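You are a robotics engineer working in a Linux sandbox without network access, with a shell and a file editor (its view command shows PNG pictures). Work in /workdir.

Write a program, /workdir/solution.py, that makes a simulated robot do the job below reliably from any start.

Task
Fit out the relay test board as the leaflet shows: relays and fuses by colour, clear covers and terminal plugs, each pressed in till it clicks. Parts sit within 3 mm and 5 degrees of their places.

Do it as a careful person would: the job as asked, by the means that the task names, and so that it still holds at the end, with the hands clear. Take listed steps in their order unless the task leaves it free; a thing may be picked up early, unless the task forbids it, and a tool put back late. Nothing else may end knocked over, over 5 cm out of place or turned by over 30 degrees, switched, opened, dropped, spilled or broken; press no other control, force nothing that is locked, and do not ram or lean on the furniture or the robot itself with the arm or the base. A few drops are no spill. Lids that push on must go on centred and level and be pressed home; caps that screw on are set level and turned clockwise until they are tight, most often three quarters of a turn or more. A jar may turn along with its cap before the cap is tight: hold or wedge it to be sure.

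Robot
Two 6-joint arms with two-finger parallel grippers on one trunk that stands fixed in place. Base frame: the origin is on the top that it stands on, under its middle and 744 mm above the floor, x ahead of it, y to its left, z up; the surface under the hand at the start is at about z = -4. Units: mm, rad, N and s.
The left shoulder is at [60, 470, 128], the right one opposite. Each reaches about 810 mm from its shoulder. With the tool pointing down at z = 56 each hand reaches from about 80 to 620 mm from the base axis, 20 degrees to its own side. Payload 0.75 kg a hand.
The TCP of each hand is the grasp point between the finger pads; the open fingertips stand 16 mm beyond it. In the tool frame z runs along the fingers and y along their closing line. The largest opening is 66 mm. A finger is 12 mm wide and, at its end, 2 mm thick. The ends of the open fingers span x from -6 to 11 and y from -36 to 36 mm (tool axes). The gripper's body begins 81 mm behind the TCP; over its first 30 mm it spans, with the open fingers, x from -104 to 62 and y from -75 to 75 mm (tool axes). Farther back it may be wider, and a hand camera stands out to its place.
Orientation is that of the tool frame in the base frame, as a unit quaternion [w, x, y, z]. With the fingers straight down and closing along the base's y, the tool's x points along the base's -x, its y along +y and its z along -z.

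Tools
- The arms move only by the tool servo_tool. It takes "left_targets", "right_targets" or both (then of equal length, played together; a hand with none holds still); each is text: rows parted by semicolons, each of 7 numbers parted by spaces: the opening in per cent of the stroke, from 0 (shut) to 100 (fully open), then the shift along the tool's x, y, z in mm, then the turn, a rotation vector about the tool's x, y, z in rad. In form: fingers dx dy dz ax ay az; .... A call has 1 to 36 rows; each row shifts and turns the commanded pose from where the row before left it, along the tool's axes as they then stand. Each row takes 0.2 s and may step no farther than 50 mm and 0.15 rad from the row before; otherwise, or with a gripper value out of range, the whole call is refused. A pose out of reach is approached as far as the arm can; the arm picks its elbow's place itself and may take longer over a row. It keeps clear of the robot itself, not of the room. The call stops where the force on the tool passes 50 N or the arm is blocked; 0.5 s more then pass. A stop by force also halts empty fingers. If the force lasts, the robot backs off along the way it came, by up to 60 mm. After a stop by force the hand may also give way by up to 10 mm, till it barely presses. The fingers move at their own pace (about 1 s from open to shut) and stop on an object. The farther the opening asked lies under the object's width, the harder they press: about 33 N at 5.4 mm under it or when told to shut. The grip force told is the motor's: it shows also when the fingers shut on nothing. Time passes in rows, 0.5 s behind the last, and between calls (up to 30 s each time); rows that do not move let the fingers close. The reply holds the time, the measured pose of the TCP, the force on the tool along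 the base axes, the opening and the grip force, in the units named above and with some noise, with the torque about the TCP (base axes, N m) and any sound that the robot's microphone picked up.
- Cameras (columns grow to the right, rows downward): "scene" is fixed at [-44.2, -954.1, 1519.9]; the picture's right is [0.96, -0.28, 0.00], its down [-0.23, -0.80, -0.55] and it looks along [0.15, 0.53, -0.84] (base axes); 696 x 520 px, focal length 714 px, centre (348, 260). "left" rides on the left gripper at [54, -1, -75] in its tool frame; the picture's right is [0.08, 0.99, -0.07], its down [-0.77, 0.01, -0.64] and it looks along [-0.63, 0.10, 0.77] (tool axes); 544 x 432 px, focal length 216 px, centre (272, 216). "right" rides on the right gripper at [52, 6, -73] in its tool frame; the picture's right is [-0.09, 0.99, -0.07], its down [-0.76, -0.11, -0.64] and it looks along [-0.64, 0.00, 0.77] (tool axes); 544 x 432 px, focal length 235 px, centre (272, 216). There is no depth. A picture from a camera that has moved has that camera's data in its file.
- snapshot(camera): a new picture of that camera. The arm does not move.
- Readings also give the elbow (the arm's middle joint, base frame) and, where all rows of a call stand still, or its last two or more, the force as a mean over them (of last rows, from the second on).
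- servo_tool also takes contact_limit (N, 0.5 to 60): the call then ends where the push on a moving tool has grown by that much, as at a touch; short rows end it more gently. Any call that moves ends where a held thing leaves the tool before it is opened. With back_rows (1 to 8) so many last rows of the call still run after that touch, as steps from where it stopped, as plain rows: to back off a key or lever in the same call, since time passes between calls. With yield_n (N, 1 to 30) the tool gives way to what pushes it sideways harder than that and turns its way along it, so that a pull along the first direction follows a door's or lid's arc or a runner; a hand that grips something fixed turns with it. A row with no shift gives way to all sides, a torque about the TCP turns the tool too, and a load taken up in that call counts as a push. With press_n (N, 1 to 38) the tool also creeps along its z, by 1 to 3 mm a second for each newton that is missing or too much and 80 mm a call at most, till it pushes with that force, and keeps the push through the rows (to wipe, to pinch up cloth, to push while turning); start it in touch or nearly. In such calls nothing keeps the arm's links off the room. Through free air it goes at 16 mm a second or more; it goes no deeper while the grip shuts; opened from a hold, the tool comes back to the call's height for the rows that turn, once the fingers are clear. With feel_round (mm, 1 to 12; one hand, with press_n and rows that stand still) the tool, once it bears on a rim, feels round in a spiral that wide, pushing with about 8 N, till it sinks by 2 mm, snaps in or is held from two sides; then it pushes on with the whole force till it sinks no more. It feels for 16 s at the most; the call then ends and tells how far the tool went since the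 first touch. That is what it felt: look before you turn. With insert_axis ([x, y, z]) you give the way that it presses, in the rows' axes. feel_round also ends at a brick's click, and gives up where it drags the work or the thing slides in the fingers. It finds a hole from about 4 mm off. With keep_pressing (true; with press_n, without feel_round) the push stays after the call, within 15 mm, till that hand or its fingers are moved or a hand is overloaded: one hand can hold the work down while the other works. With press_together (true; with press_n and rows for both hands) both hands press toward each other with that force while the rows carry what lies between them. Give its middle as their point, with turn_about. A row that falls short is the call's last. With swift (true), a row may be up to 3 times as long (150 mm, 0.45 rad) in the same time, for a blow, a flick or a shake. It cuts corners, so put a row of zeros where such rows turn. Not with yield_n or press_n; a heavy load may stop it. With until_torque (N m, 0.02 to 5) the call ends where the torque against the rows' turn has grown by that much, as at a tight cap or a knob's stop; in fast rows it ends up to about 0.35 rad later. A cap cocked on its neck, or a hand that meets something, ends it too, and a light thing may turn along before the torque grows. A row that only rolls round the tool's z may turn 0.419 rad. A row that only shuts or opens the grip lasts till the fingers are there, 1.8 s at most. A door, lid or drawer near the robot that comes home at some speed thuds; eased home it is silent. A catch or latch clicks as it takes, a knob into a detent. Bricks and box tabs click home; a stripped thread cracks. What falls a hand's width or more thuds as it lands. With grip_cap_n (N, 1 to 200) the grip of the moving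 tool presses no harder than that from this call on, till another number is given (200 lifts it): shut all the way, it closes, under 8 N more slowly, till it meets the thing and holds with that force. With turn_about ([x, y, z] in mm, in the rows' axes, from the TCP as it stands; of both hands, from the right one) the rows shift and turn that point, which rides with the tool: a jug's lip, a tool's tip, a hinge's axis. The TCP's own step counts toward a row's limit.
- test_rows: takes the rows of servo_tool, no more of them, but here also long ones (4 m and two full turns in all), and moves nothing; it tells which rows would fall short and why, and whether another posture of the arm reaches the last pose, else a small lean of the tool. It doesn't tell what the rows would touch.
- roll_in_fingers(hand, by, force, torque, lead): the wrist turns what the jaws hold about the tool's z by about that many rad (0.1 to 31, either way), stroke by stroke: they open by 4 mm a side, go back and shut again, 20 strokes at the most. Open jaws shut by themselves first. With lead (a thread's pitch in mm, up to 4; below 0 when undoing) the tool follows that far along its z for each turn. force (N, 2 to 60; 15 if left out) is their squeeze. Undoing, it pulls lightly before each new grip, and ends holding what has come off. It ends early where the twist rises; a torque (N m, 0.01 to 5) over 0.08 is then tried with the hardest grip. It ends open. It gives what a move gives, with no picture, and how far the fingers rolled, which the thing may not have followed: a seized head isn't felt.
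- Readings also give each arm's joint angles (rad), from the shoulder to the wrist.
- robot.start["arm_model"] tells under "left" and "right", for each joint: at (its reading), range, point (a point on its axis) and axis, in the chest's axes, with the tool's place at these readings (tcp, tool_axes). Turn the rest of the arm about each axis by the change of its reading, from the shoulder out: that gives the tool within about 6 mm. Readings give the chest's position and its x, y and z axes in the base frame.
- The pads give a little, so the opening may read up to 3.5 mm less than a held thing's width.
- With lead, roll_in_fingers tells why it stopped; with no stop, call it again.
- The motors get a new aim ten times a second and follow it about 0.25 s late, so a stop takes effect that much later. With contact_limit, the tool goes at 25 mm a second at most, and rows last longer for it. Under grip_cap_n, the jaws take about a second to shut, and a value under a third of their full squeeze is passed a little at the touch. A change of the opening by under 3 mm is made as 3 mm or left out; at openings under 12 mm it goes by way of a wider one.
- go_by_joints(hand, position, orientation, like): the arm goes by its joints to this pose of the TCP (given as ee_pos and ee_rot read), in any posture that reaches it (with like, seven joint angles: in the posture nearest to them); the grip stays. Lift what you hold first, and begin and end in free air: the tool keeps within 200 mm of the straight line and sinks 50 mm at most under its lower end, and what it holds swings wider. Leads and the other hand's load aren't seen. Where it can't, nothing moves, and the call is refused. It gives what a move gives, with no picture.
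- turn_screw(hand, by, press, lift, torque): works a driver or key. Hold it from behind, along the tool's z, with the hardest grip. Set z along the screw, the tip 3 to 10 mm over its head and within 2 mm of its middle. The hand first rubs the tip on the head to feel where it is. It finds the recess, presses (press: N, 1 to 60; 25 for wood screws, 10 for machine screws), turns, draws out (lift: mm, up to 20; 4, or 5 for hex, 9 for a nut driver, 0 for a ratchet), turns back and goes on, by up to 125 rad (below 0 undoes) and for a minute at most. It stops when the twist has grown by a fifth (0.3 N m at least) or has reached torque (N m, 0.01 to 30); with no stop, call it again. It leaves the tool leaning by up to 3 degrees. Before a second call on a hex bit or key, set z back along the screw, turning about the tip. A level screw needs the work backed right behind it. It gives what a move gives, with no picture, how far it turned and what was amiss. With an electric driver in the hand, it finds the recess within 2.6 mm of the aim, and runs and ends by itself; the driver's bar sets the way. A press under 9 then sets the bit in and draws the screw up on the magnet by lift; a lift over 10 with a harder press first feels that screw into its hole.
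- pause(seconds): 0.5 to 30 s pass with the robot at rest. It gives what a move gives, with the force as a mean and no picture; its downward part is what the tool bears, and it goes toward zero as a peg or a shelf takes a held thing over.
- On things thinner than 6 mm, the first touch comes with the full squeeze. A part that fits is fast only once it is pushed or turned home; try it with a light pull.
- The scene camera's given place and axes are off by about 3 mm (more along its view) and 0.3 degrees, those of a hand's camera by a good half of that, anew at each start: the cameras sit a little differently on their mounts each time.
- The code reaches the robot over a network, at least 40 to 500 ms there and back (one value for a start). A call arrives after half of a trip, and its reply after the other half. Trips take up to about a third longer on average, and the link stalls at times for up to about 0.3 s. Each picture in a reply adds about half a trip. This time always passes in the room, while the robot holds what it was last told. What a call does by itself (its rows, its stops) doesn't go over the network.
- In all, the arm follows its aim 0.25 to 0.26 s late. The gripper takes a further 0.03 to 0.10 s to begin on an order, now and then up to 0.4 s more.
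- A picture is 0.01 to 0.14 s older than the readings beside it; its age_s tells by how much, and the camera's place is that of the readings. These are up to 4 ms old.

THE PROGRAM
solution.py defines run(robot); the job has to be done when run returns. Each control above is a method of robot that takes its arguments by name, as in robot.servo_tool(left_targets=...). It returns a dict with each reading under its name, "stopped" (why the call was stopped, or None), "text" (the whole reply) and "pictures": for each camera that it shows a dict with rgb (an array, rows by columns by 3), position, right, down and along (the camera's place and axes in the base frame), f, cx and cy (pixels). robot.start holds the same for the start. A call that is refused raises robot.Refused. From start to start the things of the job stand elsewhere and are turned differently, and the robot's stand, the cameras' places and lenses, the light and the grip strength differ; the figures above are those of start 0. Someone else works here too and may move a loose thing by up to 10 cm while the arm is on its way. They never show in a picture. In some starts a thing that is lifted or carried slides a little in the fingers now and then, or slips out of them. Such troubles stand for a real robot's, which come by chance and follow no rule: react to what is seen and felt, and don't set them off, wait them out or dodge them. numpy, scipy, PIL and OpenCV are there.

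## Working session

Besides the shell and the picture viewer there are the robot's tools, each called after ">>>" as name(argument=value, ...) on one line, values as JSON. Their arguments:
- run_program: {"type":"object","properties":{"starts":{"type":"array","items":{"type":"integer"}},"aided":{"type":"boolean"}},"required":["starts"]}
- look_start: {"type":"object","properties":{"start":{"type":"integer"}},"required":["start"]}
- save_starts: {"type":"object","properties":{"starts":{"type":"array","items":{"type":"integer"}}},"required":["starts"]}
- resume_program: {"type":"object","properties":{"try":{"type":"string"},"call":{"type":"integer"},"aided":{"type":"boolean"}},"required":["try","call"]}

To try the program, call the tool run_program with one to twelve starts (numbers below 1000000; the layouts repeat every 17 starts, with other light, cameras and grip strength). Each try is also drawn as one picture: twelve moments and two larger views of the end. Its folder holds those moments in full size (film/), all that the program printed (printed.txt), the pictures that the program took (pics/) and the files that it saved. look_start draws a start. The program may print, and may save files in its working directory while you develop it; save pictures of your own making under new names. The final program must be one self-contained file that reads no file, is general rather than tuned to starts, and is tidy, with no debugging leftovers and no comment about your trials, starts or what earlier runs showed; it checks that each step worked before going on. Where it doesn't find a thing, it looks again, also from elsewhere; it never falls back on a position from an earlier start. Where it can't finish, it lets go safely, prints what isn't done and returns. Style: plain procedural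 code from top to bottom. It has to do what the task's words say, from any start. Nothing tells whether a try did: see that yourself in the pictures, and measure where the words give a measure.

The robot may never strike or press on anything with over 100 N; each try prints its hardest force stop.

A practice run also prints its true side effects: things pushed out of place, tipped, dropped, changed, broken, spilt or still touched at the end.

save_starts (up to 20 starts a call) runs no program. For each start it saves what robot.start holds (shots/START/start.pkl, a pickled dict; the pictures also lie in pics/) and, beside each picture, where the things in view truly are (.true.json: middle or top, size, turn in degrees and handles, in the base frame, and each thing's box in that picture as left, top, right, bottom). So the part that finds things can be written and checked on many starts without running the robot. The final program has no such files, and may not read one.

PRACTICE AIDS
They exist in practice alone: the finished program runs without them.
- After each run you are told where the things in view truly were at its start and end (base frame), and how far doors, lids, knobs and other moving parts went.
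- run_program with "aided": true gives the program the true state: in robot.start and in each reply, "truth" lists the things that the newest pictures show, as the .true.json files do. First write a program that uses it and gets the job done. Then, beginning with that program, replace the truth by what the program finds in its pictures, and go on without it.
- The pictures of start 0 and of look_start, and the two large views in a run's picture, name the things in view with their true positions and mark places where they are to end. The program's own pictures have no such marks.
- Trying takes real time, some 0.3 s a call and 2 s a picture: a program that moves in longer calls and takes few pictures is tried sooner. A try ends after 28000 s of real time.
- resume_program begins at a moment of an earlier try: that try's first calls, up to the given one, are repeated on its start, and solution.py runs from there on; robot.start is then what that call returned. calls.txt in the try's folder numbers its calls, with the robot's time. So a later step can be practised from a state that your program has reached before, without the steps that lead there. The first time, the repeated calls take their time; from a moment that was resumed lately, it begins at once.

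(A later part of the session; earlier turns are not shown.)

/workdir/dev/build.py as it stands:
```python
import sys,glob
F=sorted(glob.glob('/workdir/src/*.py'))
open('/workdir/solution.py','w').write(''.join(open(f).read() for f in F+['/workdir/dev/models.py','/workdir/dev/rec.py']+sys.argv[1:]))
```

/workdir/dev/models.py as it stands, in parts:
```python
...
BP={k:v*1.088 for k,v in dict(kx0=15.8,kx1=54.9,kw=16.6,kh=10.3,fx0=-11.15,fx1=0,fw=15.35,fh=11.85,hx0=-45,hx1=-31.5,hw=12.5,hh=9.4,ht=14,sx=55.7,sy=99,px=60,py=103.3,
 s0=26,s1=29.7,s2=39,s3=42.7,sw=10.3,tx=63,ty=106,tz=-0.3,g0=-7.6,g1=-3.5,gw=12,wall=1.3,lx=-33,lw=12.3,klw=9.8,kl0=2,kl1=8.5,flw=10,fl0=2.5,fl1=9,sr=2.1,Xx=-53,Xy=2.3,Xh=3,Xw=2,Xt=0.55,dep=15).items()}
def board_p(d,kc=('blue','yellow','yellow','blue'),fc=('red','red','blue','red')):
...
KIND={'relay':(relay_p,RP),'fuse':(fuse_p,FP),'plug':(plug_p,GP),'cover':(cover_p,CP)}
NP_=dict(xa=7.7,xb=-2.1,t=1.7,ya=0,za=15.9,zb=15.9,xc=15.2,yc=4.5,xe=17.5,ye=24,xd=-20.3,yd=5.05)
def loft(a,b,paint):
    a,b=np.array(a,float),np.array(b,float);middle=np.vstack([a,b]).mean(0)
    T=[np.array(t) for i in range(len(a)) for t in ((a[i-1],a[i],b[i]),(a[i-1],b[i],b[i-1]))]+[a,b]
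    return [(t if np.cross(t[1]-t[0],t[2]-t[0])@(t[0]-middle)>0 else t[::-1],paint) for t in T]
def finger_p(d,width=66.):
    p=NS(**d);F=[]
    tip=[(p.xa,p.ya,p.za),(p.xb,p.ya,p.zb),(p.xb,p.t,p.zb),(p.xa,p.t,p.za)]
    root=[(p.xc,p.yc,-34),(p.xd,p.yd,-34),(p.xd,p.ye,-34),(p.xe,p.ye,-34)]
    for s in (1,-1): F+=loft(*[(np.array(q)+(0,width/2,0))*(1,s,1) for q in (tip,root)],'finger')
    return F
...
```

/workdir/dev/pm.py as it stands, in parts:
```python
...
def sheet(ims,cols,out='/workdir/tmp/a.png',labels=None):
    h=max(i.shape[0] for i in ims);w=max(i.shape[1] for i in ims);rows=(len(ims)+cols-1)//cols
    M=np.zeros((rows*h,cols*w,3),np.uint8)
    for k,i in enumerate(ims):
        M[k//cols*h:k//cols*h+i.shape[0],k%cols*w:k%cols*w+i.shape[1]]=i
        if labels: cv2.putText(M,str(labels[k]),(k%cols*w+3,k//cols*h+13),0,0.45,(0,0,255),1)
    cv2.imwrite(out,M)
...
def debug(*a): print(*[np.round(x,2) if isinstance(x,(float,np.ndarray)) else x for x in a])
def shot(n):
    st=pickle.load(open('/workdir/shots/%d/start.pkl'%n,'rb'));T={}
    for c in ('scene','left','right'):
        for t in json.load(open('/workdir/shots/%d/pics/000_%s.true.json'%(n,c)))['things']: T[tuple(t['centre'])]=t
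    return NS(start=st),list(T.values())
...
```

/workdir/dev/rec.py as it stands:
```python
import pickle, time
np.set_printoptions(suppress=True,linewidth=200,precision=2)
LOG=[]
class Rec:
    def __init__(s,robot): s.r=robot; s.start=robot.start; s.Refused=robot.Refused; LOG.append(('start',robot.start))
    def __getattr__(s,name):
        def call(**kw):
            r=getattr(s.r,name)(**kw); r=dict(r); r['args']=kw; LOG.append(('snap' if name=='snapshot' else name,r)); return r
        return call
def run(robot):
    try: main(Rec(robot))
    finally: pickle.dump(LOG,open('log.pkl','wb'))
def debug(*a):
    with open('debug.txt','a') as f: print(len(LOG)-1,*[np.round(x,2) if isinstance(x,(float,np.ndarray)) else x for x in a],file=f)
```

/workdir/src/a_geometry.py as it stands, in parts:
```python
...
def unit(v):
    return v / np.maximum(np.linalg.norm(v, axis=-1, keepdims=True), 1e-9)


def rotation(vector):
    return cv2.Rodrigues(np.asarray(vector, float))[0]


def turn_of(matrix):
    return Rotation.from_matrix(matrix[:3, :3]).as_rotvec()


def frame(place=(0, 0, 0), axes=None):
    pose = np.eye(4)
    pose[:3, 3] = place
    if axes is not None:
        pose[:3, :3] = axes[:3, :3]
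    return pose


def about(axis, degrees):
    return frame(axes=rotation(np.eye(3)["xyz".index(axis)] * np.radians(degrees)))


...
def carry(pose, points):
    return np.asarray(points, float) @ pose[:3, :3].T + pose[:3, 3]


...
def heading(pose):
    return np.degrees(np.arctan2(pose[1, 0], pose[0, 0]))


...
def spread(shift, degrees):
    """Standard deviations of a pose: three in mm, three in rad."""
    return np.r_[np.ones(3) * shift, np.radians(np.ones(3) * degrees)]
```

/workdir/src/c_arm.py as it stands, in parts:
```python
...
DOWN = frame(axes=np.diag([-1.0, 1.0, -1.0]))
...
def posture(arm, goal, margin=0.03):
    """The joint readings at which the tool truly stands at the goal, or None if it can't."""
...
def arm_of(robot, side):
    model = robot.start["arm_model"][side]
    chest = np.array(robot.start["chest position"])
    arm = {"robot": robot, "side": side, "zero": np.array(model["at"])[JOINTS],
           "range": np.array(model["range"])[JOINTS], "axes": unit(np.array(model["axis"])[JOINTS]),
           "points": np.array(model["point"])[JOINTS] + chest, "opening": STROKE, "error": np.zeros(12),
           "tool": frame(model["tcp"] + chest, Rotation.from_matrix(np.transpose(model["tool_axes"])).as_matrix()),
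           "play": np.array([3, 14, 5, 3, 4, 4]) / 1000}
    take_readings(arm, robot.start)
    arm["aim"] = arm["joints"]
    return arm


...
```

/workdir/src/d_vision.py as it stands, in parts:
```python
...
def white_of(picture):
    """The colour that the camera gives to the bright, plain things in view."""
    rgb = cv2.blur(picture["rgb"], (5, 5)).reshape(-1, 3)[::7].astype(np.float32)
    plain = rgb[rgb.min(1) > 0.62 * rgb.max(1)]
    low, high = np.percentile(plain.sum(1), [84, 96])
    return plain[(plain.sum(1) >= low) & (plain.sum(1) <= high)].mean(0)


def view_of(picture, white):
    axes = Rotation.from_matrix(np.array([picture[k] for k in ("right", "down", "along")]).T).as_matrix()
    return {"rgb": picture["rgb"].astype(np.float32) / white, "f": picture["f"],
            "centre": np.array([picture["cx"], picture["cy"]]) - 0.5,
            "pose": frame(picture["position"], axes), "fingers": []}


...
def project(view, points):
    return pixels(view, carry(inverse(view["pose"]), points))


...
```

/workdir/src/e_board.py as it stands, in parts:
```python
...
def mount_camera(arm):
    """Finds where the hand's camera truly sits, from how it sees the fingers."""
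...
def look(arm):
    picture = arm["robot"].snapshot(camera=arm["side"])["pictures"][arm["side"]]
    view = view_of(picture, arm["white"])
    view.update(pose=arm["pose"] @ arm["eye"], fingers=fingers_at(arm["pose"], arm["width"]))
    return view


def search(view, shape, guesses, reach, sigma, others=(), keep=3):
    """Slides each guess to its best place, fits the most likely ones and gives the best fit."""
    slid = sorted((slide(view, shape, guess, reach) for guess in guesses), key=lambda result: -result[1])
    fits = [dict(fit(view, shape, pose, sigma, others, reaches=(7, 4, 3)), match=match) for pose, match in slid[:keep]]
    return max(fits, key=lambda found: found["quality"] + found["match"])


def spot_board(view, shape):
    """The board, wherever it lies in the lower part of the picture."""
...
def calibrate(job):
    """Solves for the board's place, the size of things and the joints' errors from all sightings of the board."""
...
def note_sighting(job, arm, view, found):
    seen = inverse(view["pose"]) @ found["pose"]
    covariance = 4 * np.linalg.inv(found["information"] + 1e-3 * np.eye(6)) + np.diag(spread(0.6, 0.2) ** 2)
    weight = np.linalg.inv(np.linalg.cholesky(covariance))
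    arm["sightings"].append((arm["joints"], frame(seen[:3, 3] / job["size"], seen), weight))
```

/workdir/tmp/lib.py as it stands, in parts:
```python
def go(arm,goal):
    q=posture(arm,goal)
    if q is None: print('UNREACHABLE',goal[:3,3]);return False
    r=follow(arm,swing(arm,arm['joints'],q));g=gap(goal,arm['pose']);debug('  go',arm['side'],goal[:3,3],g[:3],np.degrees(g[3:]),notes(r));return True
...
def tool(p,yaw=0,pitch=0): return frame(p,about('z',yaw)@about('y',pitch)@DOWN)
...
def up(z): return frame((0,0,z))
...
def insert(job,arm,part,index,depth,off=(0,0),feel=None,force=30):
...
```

View /workdir/tmp/a.png

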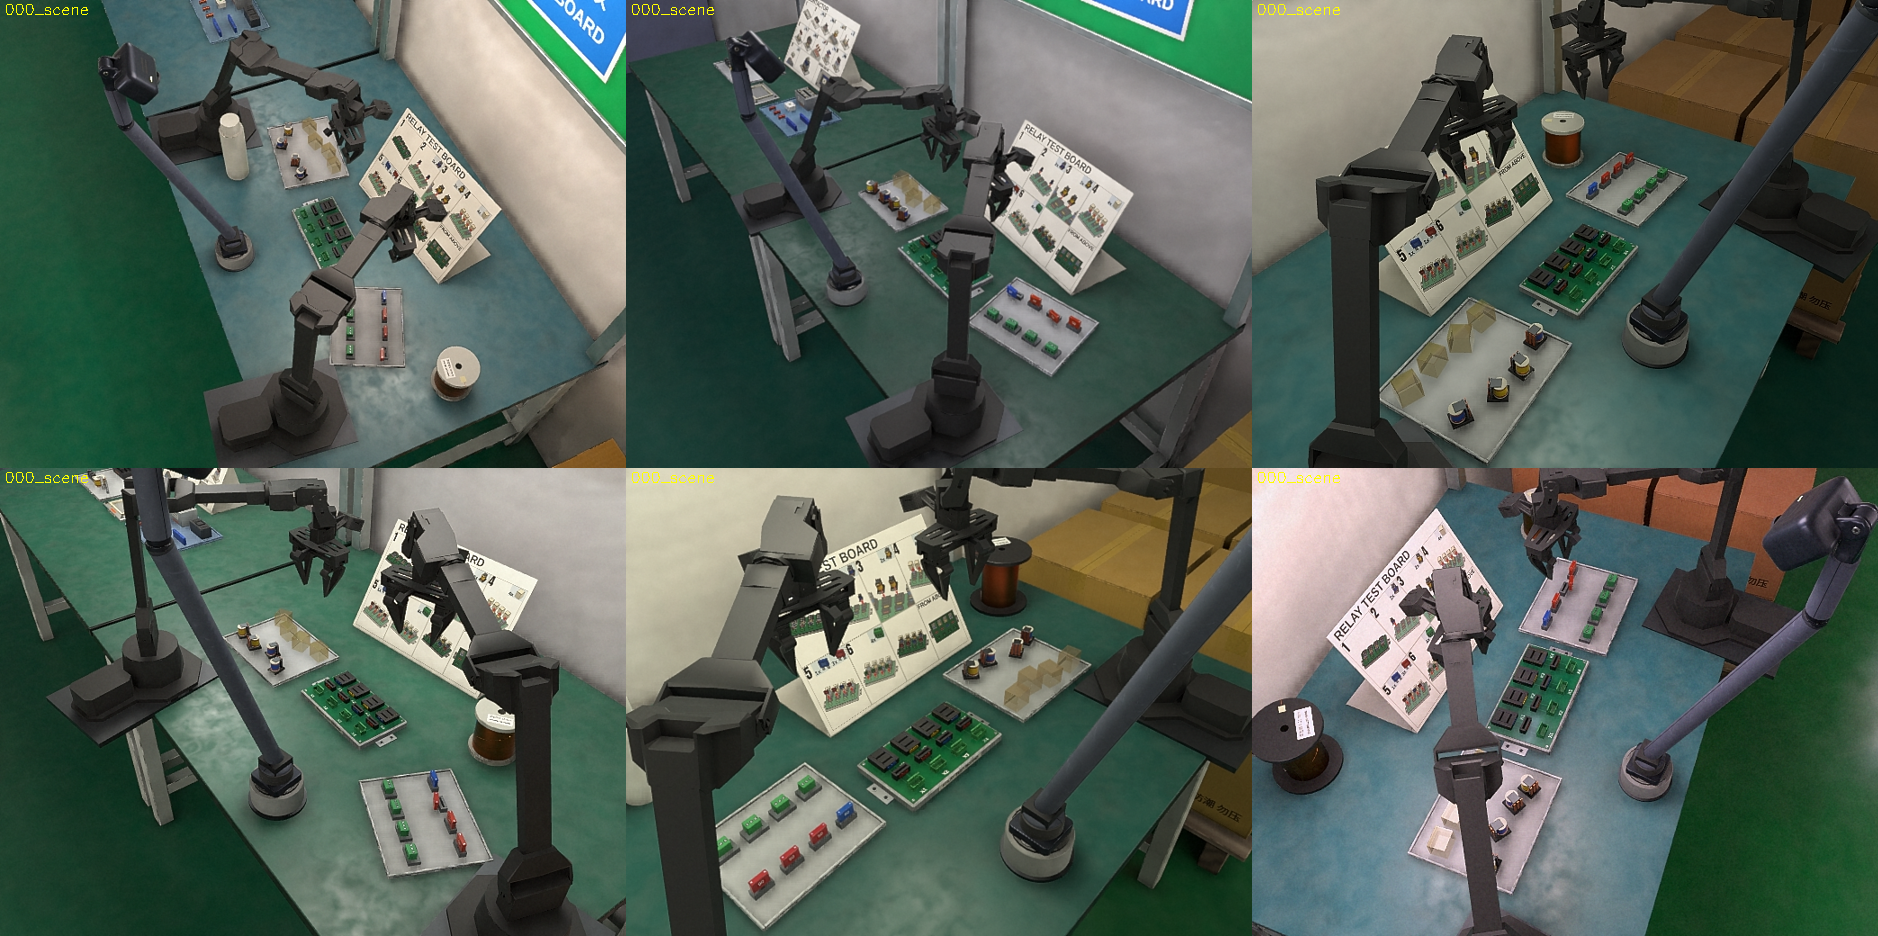

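```bash
cd /workdir
cat > src/b_shapes.py <<'E'
# ---------------------------------------------------------------- shapes
# A shape is a list of convex faces (corners, paint). Its x points to the board's back,
# its y to the left and its z up. All shapes share one size factor, which is measured.

PAINT = {
    "black": (0.2, 0.2, 0.21), "slot": (0.07, 0.07, 0.07), "iron": (0.45, 0.46, 0.5),
    "metal": (0.8, 0.8, 0.82), "white": (1.0, 1.0, 0.97), "cream": (1.05, 1.02, 0.92),
    "copper": (0.58, 0.28, 0.13), "blue": (0.12, 0.25, 0.68), "yellow": (0.68, 0.53, 0.1),
    "red": (0.75, 0.16, 0.13), "green": (0.26, 0.62, 0.3), "laminate": (0.14, 0.48, 0.28),
    "clear": (0.8, 0.72, 0.5), "finger": (0.15, 0.15, 0.15)}
PAINTS = list(PAINT)
CHANNELS = 54.4 * np.array([1.5, 0.5, -0.5, -1.5])


def prism(outline, z0, z1, paint):
    """An upright prism over an anticlockwise outline: its sides, then its top and bottom."""
    low, high = [np.c_[outline, np.full(len(outline), z)] for z in (z0, z1)]
    sides = [(np.array([low[i - 1], low[i], high[i], high[i - 1]]), paint) for i in range(len(low))]
    return sides + [(high, paint), (low[::-1], paint)]


def loft(one, other, paint):
    """The solid between two outlines in space."""
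    middle = np.vstack([one, other]).mean(0)
    faces = [one, other]
    for i in range(len(one)):
        faces += [np.array([one[i - 1], one[i], other[i]]), np.array([one[i - 1], other[i], other[i - 1]])]
    return [(f if np.cross(f[1] - f[0], f[2] - f[0]) @ (f[0] - middle) > 0 else f[::-1], paint) for f in faces]


def oblong(x0, x1, half, y=0):
    return np.array([(x0, y - half), (x1, y - half), (x1, y + half), (x0, y + half)], float)


def circle(x, y, radius, corners=20):
    angle = np.arange(corners) * 2 * np.pi / corners
    return np.c_[x + radius * np.cos(angle), y + radius * np.sin(angle)]


def box(x0, x1, half, z0, z1, paint, y=0):
    return prism(oblong(x0, x1, half, y), z0, z1, paint)


def top_mark(outline, z, paint):
    return [(np.c_[outline, np.full(len(outline), z + 0.05)], paint)]


def front_mark(x, half, z0, z1, paint, y=0):
    corners = [(y + half, z0), (y - half, z0), (y - half, z1), (y + half, z1)]
    return [(np.c_[np.full(4, x - 0.05), corners], paint)]


def label_faces(kind, y, colour):
    """The colour label on the front of a relay socket or a fuse holder."""
    x, z0, z1 = (17.48, 1.56, 8.72) if kind == "relay" else (-11.76, 2.65, 9.94)
    return front_mark(x, 10.31, z0, z1, colour, y)


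def board_faces():
    faces = box(-69.4, 69.4, 116.7, -16.1, -3.6, "metal") + top_mark(oblong(-65.14, 65.14, 112.53), -0.05, "laminate")
    for x, y in oblong(-60.11, 60.11, 107.43):
        faces += top_mark(circle(x, y, 2.52, 10), 0.6, "metal")
    for y in CHANNELS:
        faces += box(17.48, 59.75, 18.16, 0, 11.15, "black", y) + box(-11.76, 0.35, 16.61, 0, 13.47, "black", y)
        faces += top_mark(oblong(-7.85, -3.34, 13.31, y), 13.47, "slot")
        faces += box(-48.45, -47.47, 13.51, 0, 10.76, "green", y) + box(-35.58, -33.12, 13.43, 0, 16.26, "green", y)
        for side, x in ((1, 26.71), (-1, 42.78)):
            faces += top_mark(oblong(x, x + 4.04, 11.26, y), 11.15, "slot")
            faces += box(-47.47, -35.58, 0.49, 0, 10.76, "green", y + side * 13.02)
            stroke = oblong(-3.4, 3.4, 0.92) @ [[1, 0.73 * side], [0, 1]]
            faces += top_mark(stroke + (-57.96, y + 2.86), 0.05, "white")
    return faces


def relay_faces(colour):
    faces = box(-17.04, 17.04, 14, 6.5, 12.29, "black") + front_mark(-17.04, 10.36, 8.62, 11.02, "metal")
    for z0, z1 in ((12.29, 13.64), (35.46, 37.03)):
        faces += prism(circle(-3.92, 0, 12.14), z0, z1, "cream")
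    for z0, z1, paint in ((13.64, 17.3, "copper"), (17.3, 31.49, colour), (31.49, 35.46, "copper")):
        faces += prism(circle(-3.92, 0, 11.05), z0, z1, paint)[:-2]
    faces += box(-7.6, 10.52, 7.87, 37.03, 39.2, "iron") + box(9.15, 10.52, 8.64, 12.29, 37.03, "black")
    faces += box(11.83, 13, 9.94, 12.29, 36.67, "black")
    for y in (-7.74, 0, 7.74):
        faces += box(13.16, 14.06, 2.05, 12.29, 39.83, "copper", y)
    return faces


def cover_faces(colour):
    return box(-19.5, 19.5, 16.5, 0, 39.3, colour)


def fuse_faces(colour):
    faces = box(-3.59, 3.59, 14.32, 11.32, 30.26, colour) + box(-4.42, 4.42, 14.5, 30.26, 32.2, colour)
    for y in (-11.4, 11.4):
        faces += top_mark(oblong(-0.96, 0.96, 1.36, y), 32.2, "metal")
    return faces


def plug_faces(colour):
    faces = box(-8.29, 8.29, 12, 8.47, 25.2, colour)
    for y in (-7.8, 0, 7.8):
        faces += top_mark(circle(1.28, y, 2.89, 12), 25.2, "black") + top_mark(circle(1.28, y, 1.85, 12), 25.25, "metal")
        faces += front_mark(-8.29, 2.59, 12.2, 18.55, "black", y)
    return faces


def blade_faces(width):
    """The fingers' tapering ends, in the tool's frame."""
    tip = np.array([(7.7, 0, 15.9), (-2.1, 0, 15.9), (-2.1, 1.7, 15.9), (7.7, 1.7, 15.9)])
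    root = np.array([(15.2, 4.5, -34), (-20.3, 5.05, -34), (-20.3, 24, -34), (17.5, 24, -34)])
    ends = np.array([tip, root]) + (0, width / 2, 0)
    return loft(*ends, "finger") + loft(*ends * (1, -1, 1), "finger")


def knuckle_faces(width):
    outline = np.array([(16, -33), (25, -42), (27.5, -52), (23, -80), (-19, -80), (-25, -56), (-17.7, -33)])
    ends = np.array([np.insert(outline, 1, y + width / 2, 1) for y in (4.3, 24)])
    return loft(*ends, "finger") + loft(*ends * (1, -1, 1), "finger")


def mesh(faces, size=1.0):
    """The arrays that drawing and fitting need: corners, planes, colours and edges."""
    corners = np.vstack([face for face, _ in faces]) * size
    counts = np.array([len(face) for face, _ in faces])
    first = np.cumsum(counts) - counts
    normals = unit(np.cross(corners[first + 1] - corners[first], corners[first + 2] - corners[first]))
    following = np.arange(len(corners)) + 1
    following[first + counts - 1] = first
    return {"corners": corners, "first": first, "counts": counts, "normals": normals,
            "following": following, "owner": np.repeat(np.arange(len(faces)), counts),
            "paint": np.array([PAINTS.index(paint) for _, paint in faces])}


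E
sed -i '/^def blade_faces/d;/^def knuckle_faces/d' dev/models.py
sed -i 's/^def loft(/def loft0(/; s/F+=loft(/F+=loft0(/' dev/models.py
sed -i 's/np.array(\[3, 14, 5, 3, 4, 4\])/np.array([2.2, 15, 6, 1.5, 3.5, 2.3])/' src/c_arm.py
cat > tmp/a.py <<'E'
exec(open('/workdir/dev/pm.py').read())
ims=[]
for n in (7,13,11,3,15,5,8,12):
    rb,T=shot(n);p=rb.start['pictures']['scene'];v=view_of(p,white_of(p))
    print(n,v['pose'][:3,3])
    for s in('left','right'):
        a=arm_of(rb,s);d=np.linalg.norm(a['pose'][:3,3]-v['pose'][:3,3])
        k=1.3*d/v['f'];im=cv2.resize((np.clip(v['rgb'][...,::-1],0,1)**0.55*255).astype(np.uint8),None,fx=k,fy=k,interpolation=cv2.INTER_CUBIC)
        for B,c in((box(-104,62,75,-111,-81,'black'),(0,255,255)),):
            for f,_ in B: cv2.polylines(im,[np.round(project(v,carry(a['pose'],f))*k).astype(np.int32)],True,c,1)
        q=project(v,np.array(rb.start['pictures'][s]['position']))*k;cv2.circle(im,tuple(q.astype(int)),3,(0,0,255),-1)
        c=project(v,carry(a['pose'],[-15,0,-85]))*k
        if 60<c[1]/k<480: ims.append((d,cv2.getRectSubPix(im,(380,380),tuple(map(float,c)))))
ims.sort(key=lambda t:t[0]);sheet([i for d,i in ims[:12]],4)
E
python tmp/a.py
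```

```text
7 [-251.4  484.1  731.6]
13 [-314.   517.   723.6]
11 [-128.7  608.8 1163.1]
3 [-531.6 -608.2  918.9]
15 [ 120.3 -927.   442. ]
5 [-112.3  636.8 1209.4]
8 [ -538.5 -1003.8  1311.9]
12 [-140.2 1078.   806.3]
```

View /workdir/tmp/a.png

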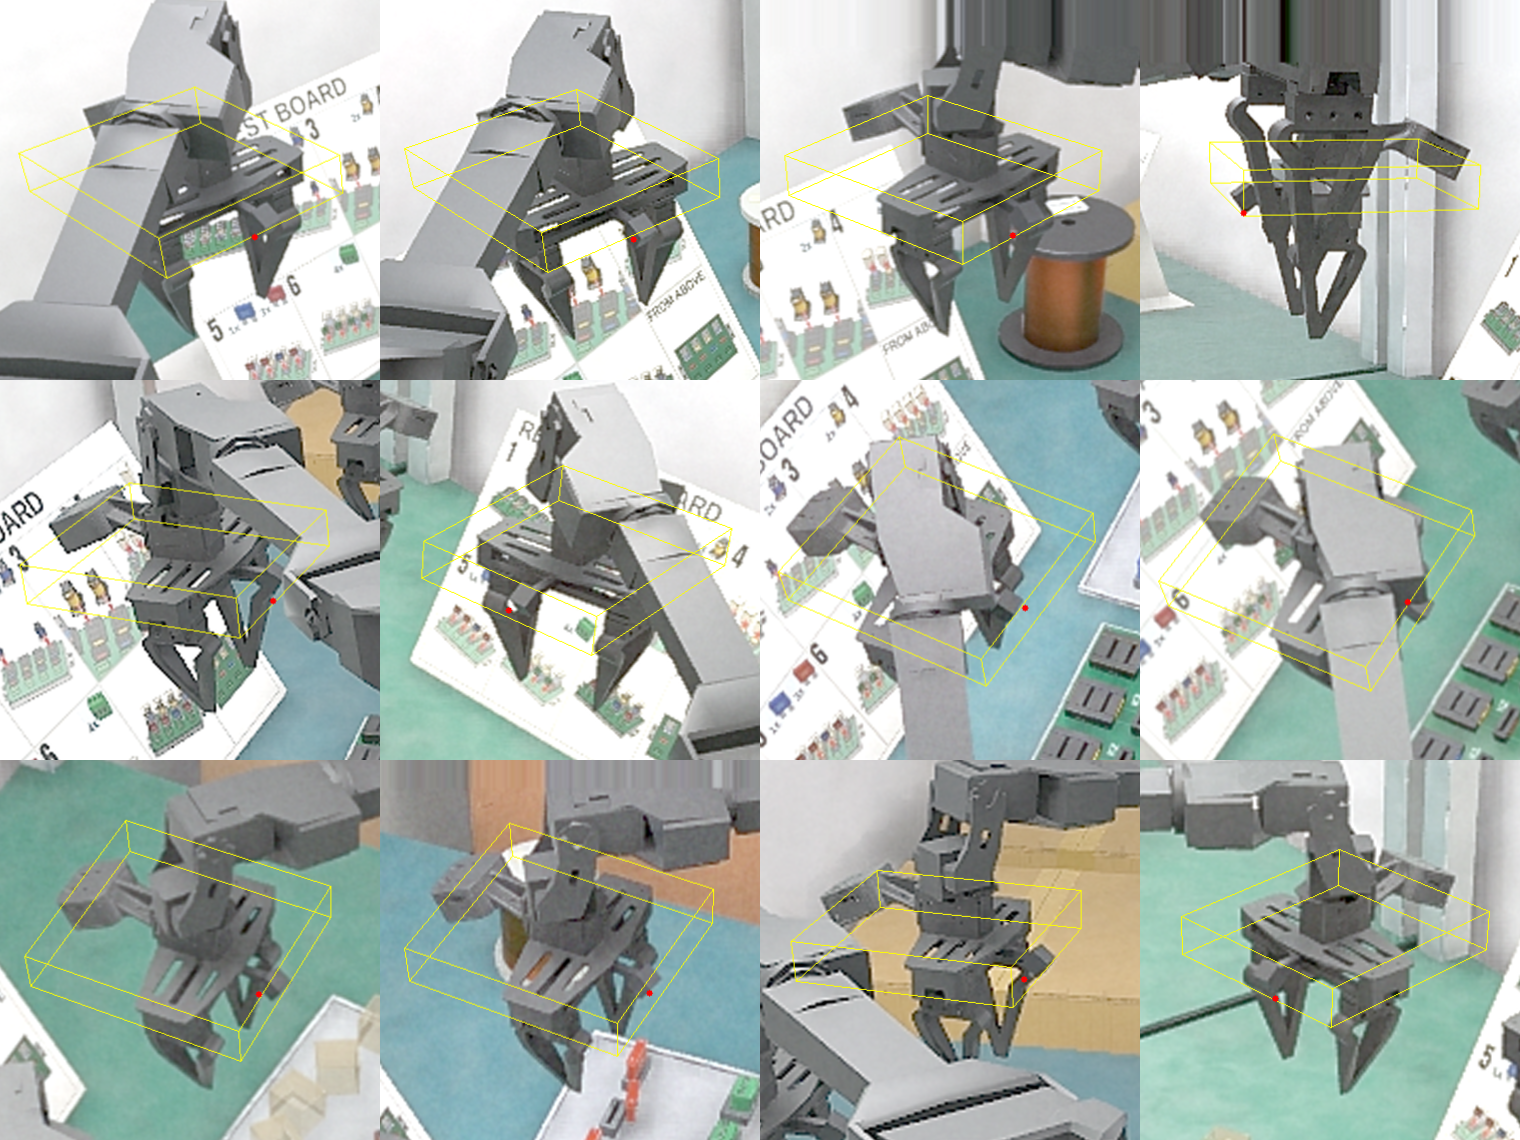

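```bash
cd /workdir
cat > tmp/e5.py <<'E'
def viewpoint(arm,target,distance,yaw,pitch):
    radial=unit((target-arm['points'][0])*(1,1,0))
    for lean in (0,12,24,36):
        pose=frame(target,rotation(np.cross(radial,(0,0,1))*np.radians(lean)))@about('z',yaw)@about('y',pitch)@DOWN@frame((0.25*distance-54,0,75-distance))
        if posture(arm,pose) is not None: return pose
def main(robot):
    job={'arms':{s:arm_of(robot,s) for s in('left','right')},'size':1.0}
    for a in job['arms'].values(): mount_camera(a);a['sightings']=[]
    L,R=job['arms'].values();T={}
    def note():
        for t in LOG[-1][1].get('truth') or []: T[tuple(np.round(np.array(t['centre'])/1))]=t
    note()
    for arm,s in ((L,1),(R,-1)): go(arm,frame((0,0,265-arm['pose'][2,3]))@arm['pose']);go(arm,tool([250,350*s,265],0,15))
    robot.snapshot(camera='scene');note()
    for arm,s in ((L,1),(R,-1)):
        for x,y in ((190,330),(400,370),(400,120),(200,130),(290,30)):
            go(arm,tool((x,y*s,265),0,15));v=look(arm);note()
        shape=mesh(board_faces(),job['size'])
        f=spot_board(v,shape);debug('spot',f['pose'][:3,3],np.degrees(turn_of(f['pose'])),f['quality'],f['match'])
        if f['quality']>0.25:
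            job.setdefault('board',f['pose']);note_sighting(job,arm,v,f);calibrate(job)
        if 'board' in job:
          for d,yaw,pitch in ((215,0,-20),(150,0,0),(160,-75,0),(160,75,10)):
            P=viewpoint(arm,carry(job['board'],(0,20*s,0)),d,heading(job['board'])+yaw*s,pitch)
            if P is None: continue
            go(arm,P);v=look(arm);shape=mesh(board_p(BP),job['size'])
            f=search(v,shape,[job['board']],20,spread(8,3))
            debug('board',f['pose'][:3,3],np.degrees(turn_of(f['pose'])),f['quality'],f['match'])
            if f['quality']>0.35: note_sighting(job,arm,v,f);calibrate(job)
        go(arm,tool([260,120*s,200]))
        own=[t for t in T.values() if t['name'].split()[-1] in KIND and t['centre'][1]*s>0]
        rng=np.random.default_rng(1)
        for i,yaw in zip(rng.permutation(len(own))[:4],(0,-70*s,0,70*s)):
            P=viewpoint(arm,np.array(own[i]['centre']),165,yaw,0)
            if P is not None: go(arm,P);look(arm)
        go(arm,up(100)@arm['pose']);go(arm,tool([250,350*s,265],0,15))
E
python dev/build.py tmp/lib.py tmp/e5.py && python -c "import solution" && df -h /workdir | tail -1; du -sh runs
```

```text
/dev/vda        252G  1.9G   80G   3% /
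296M	runs
```

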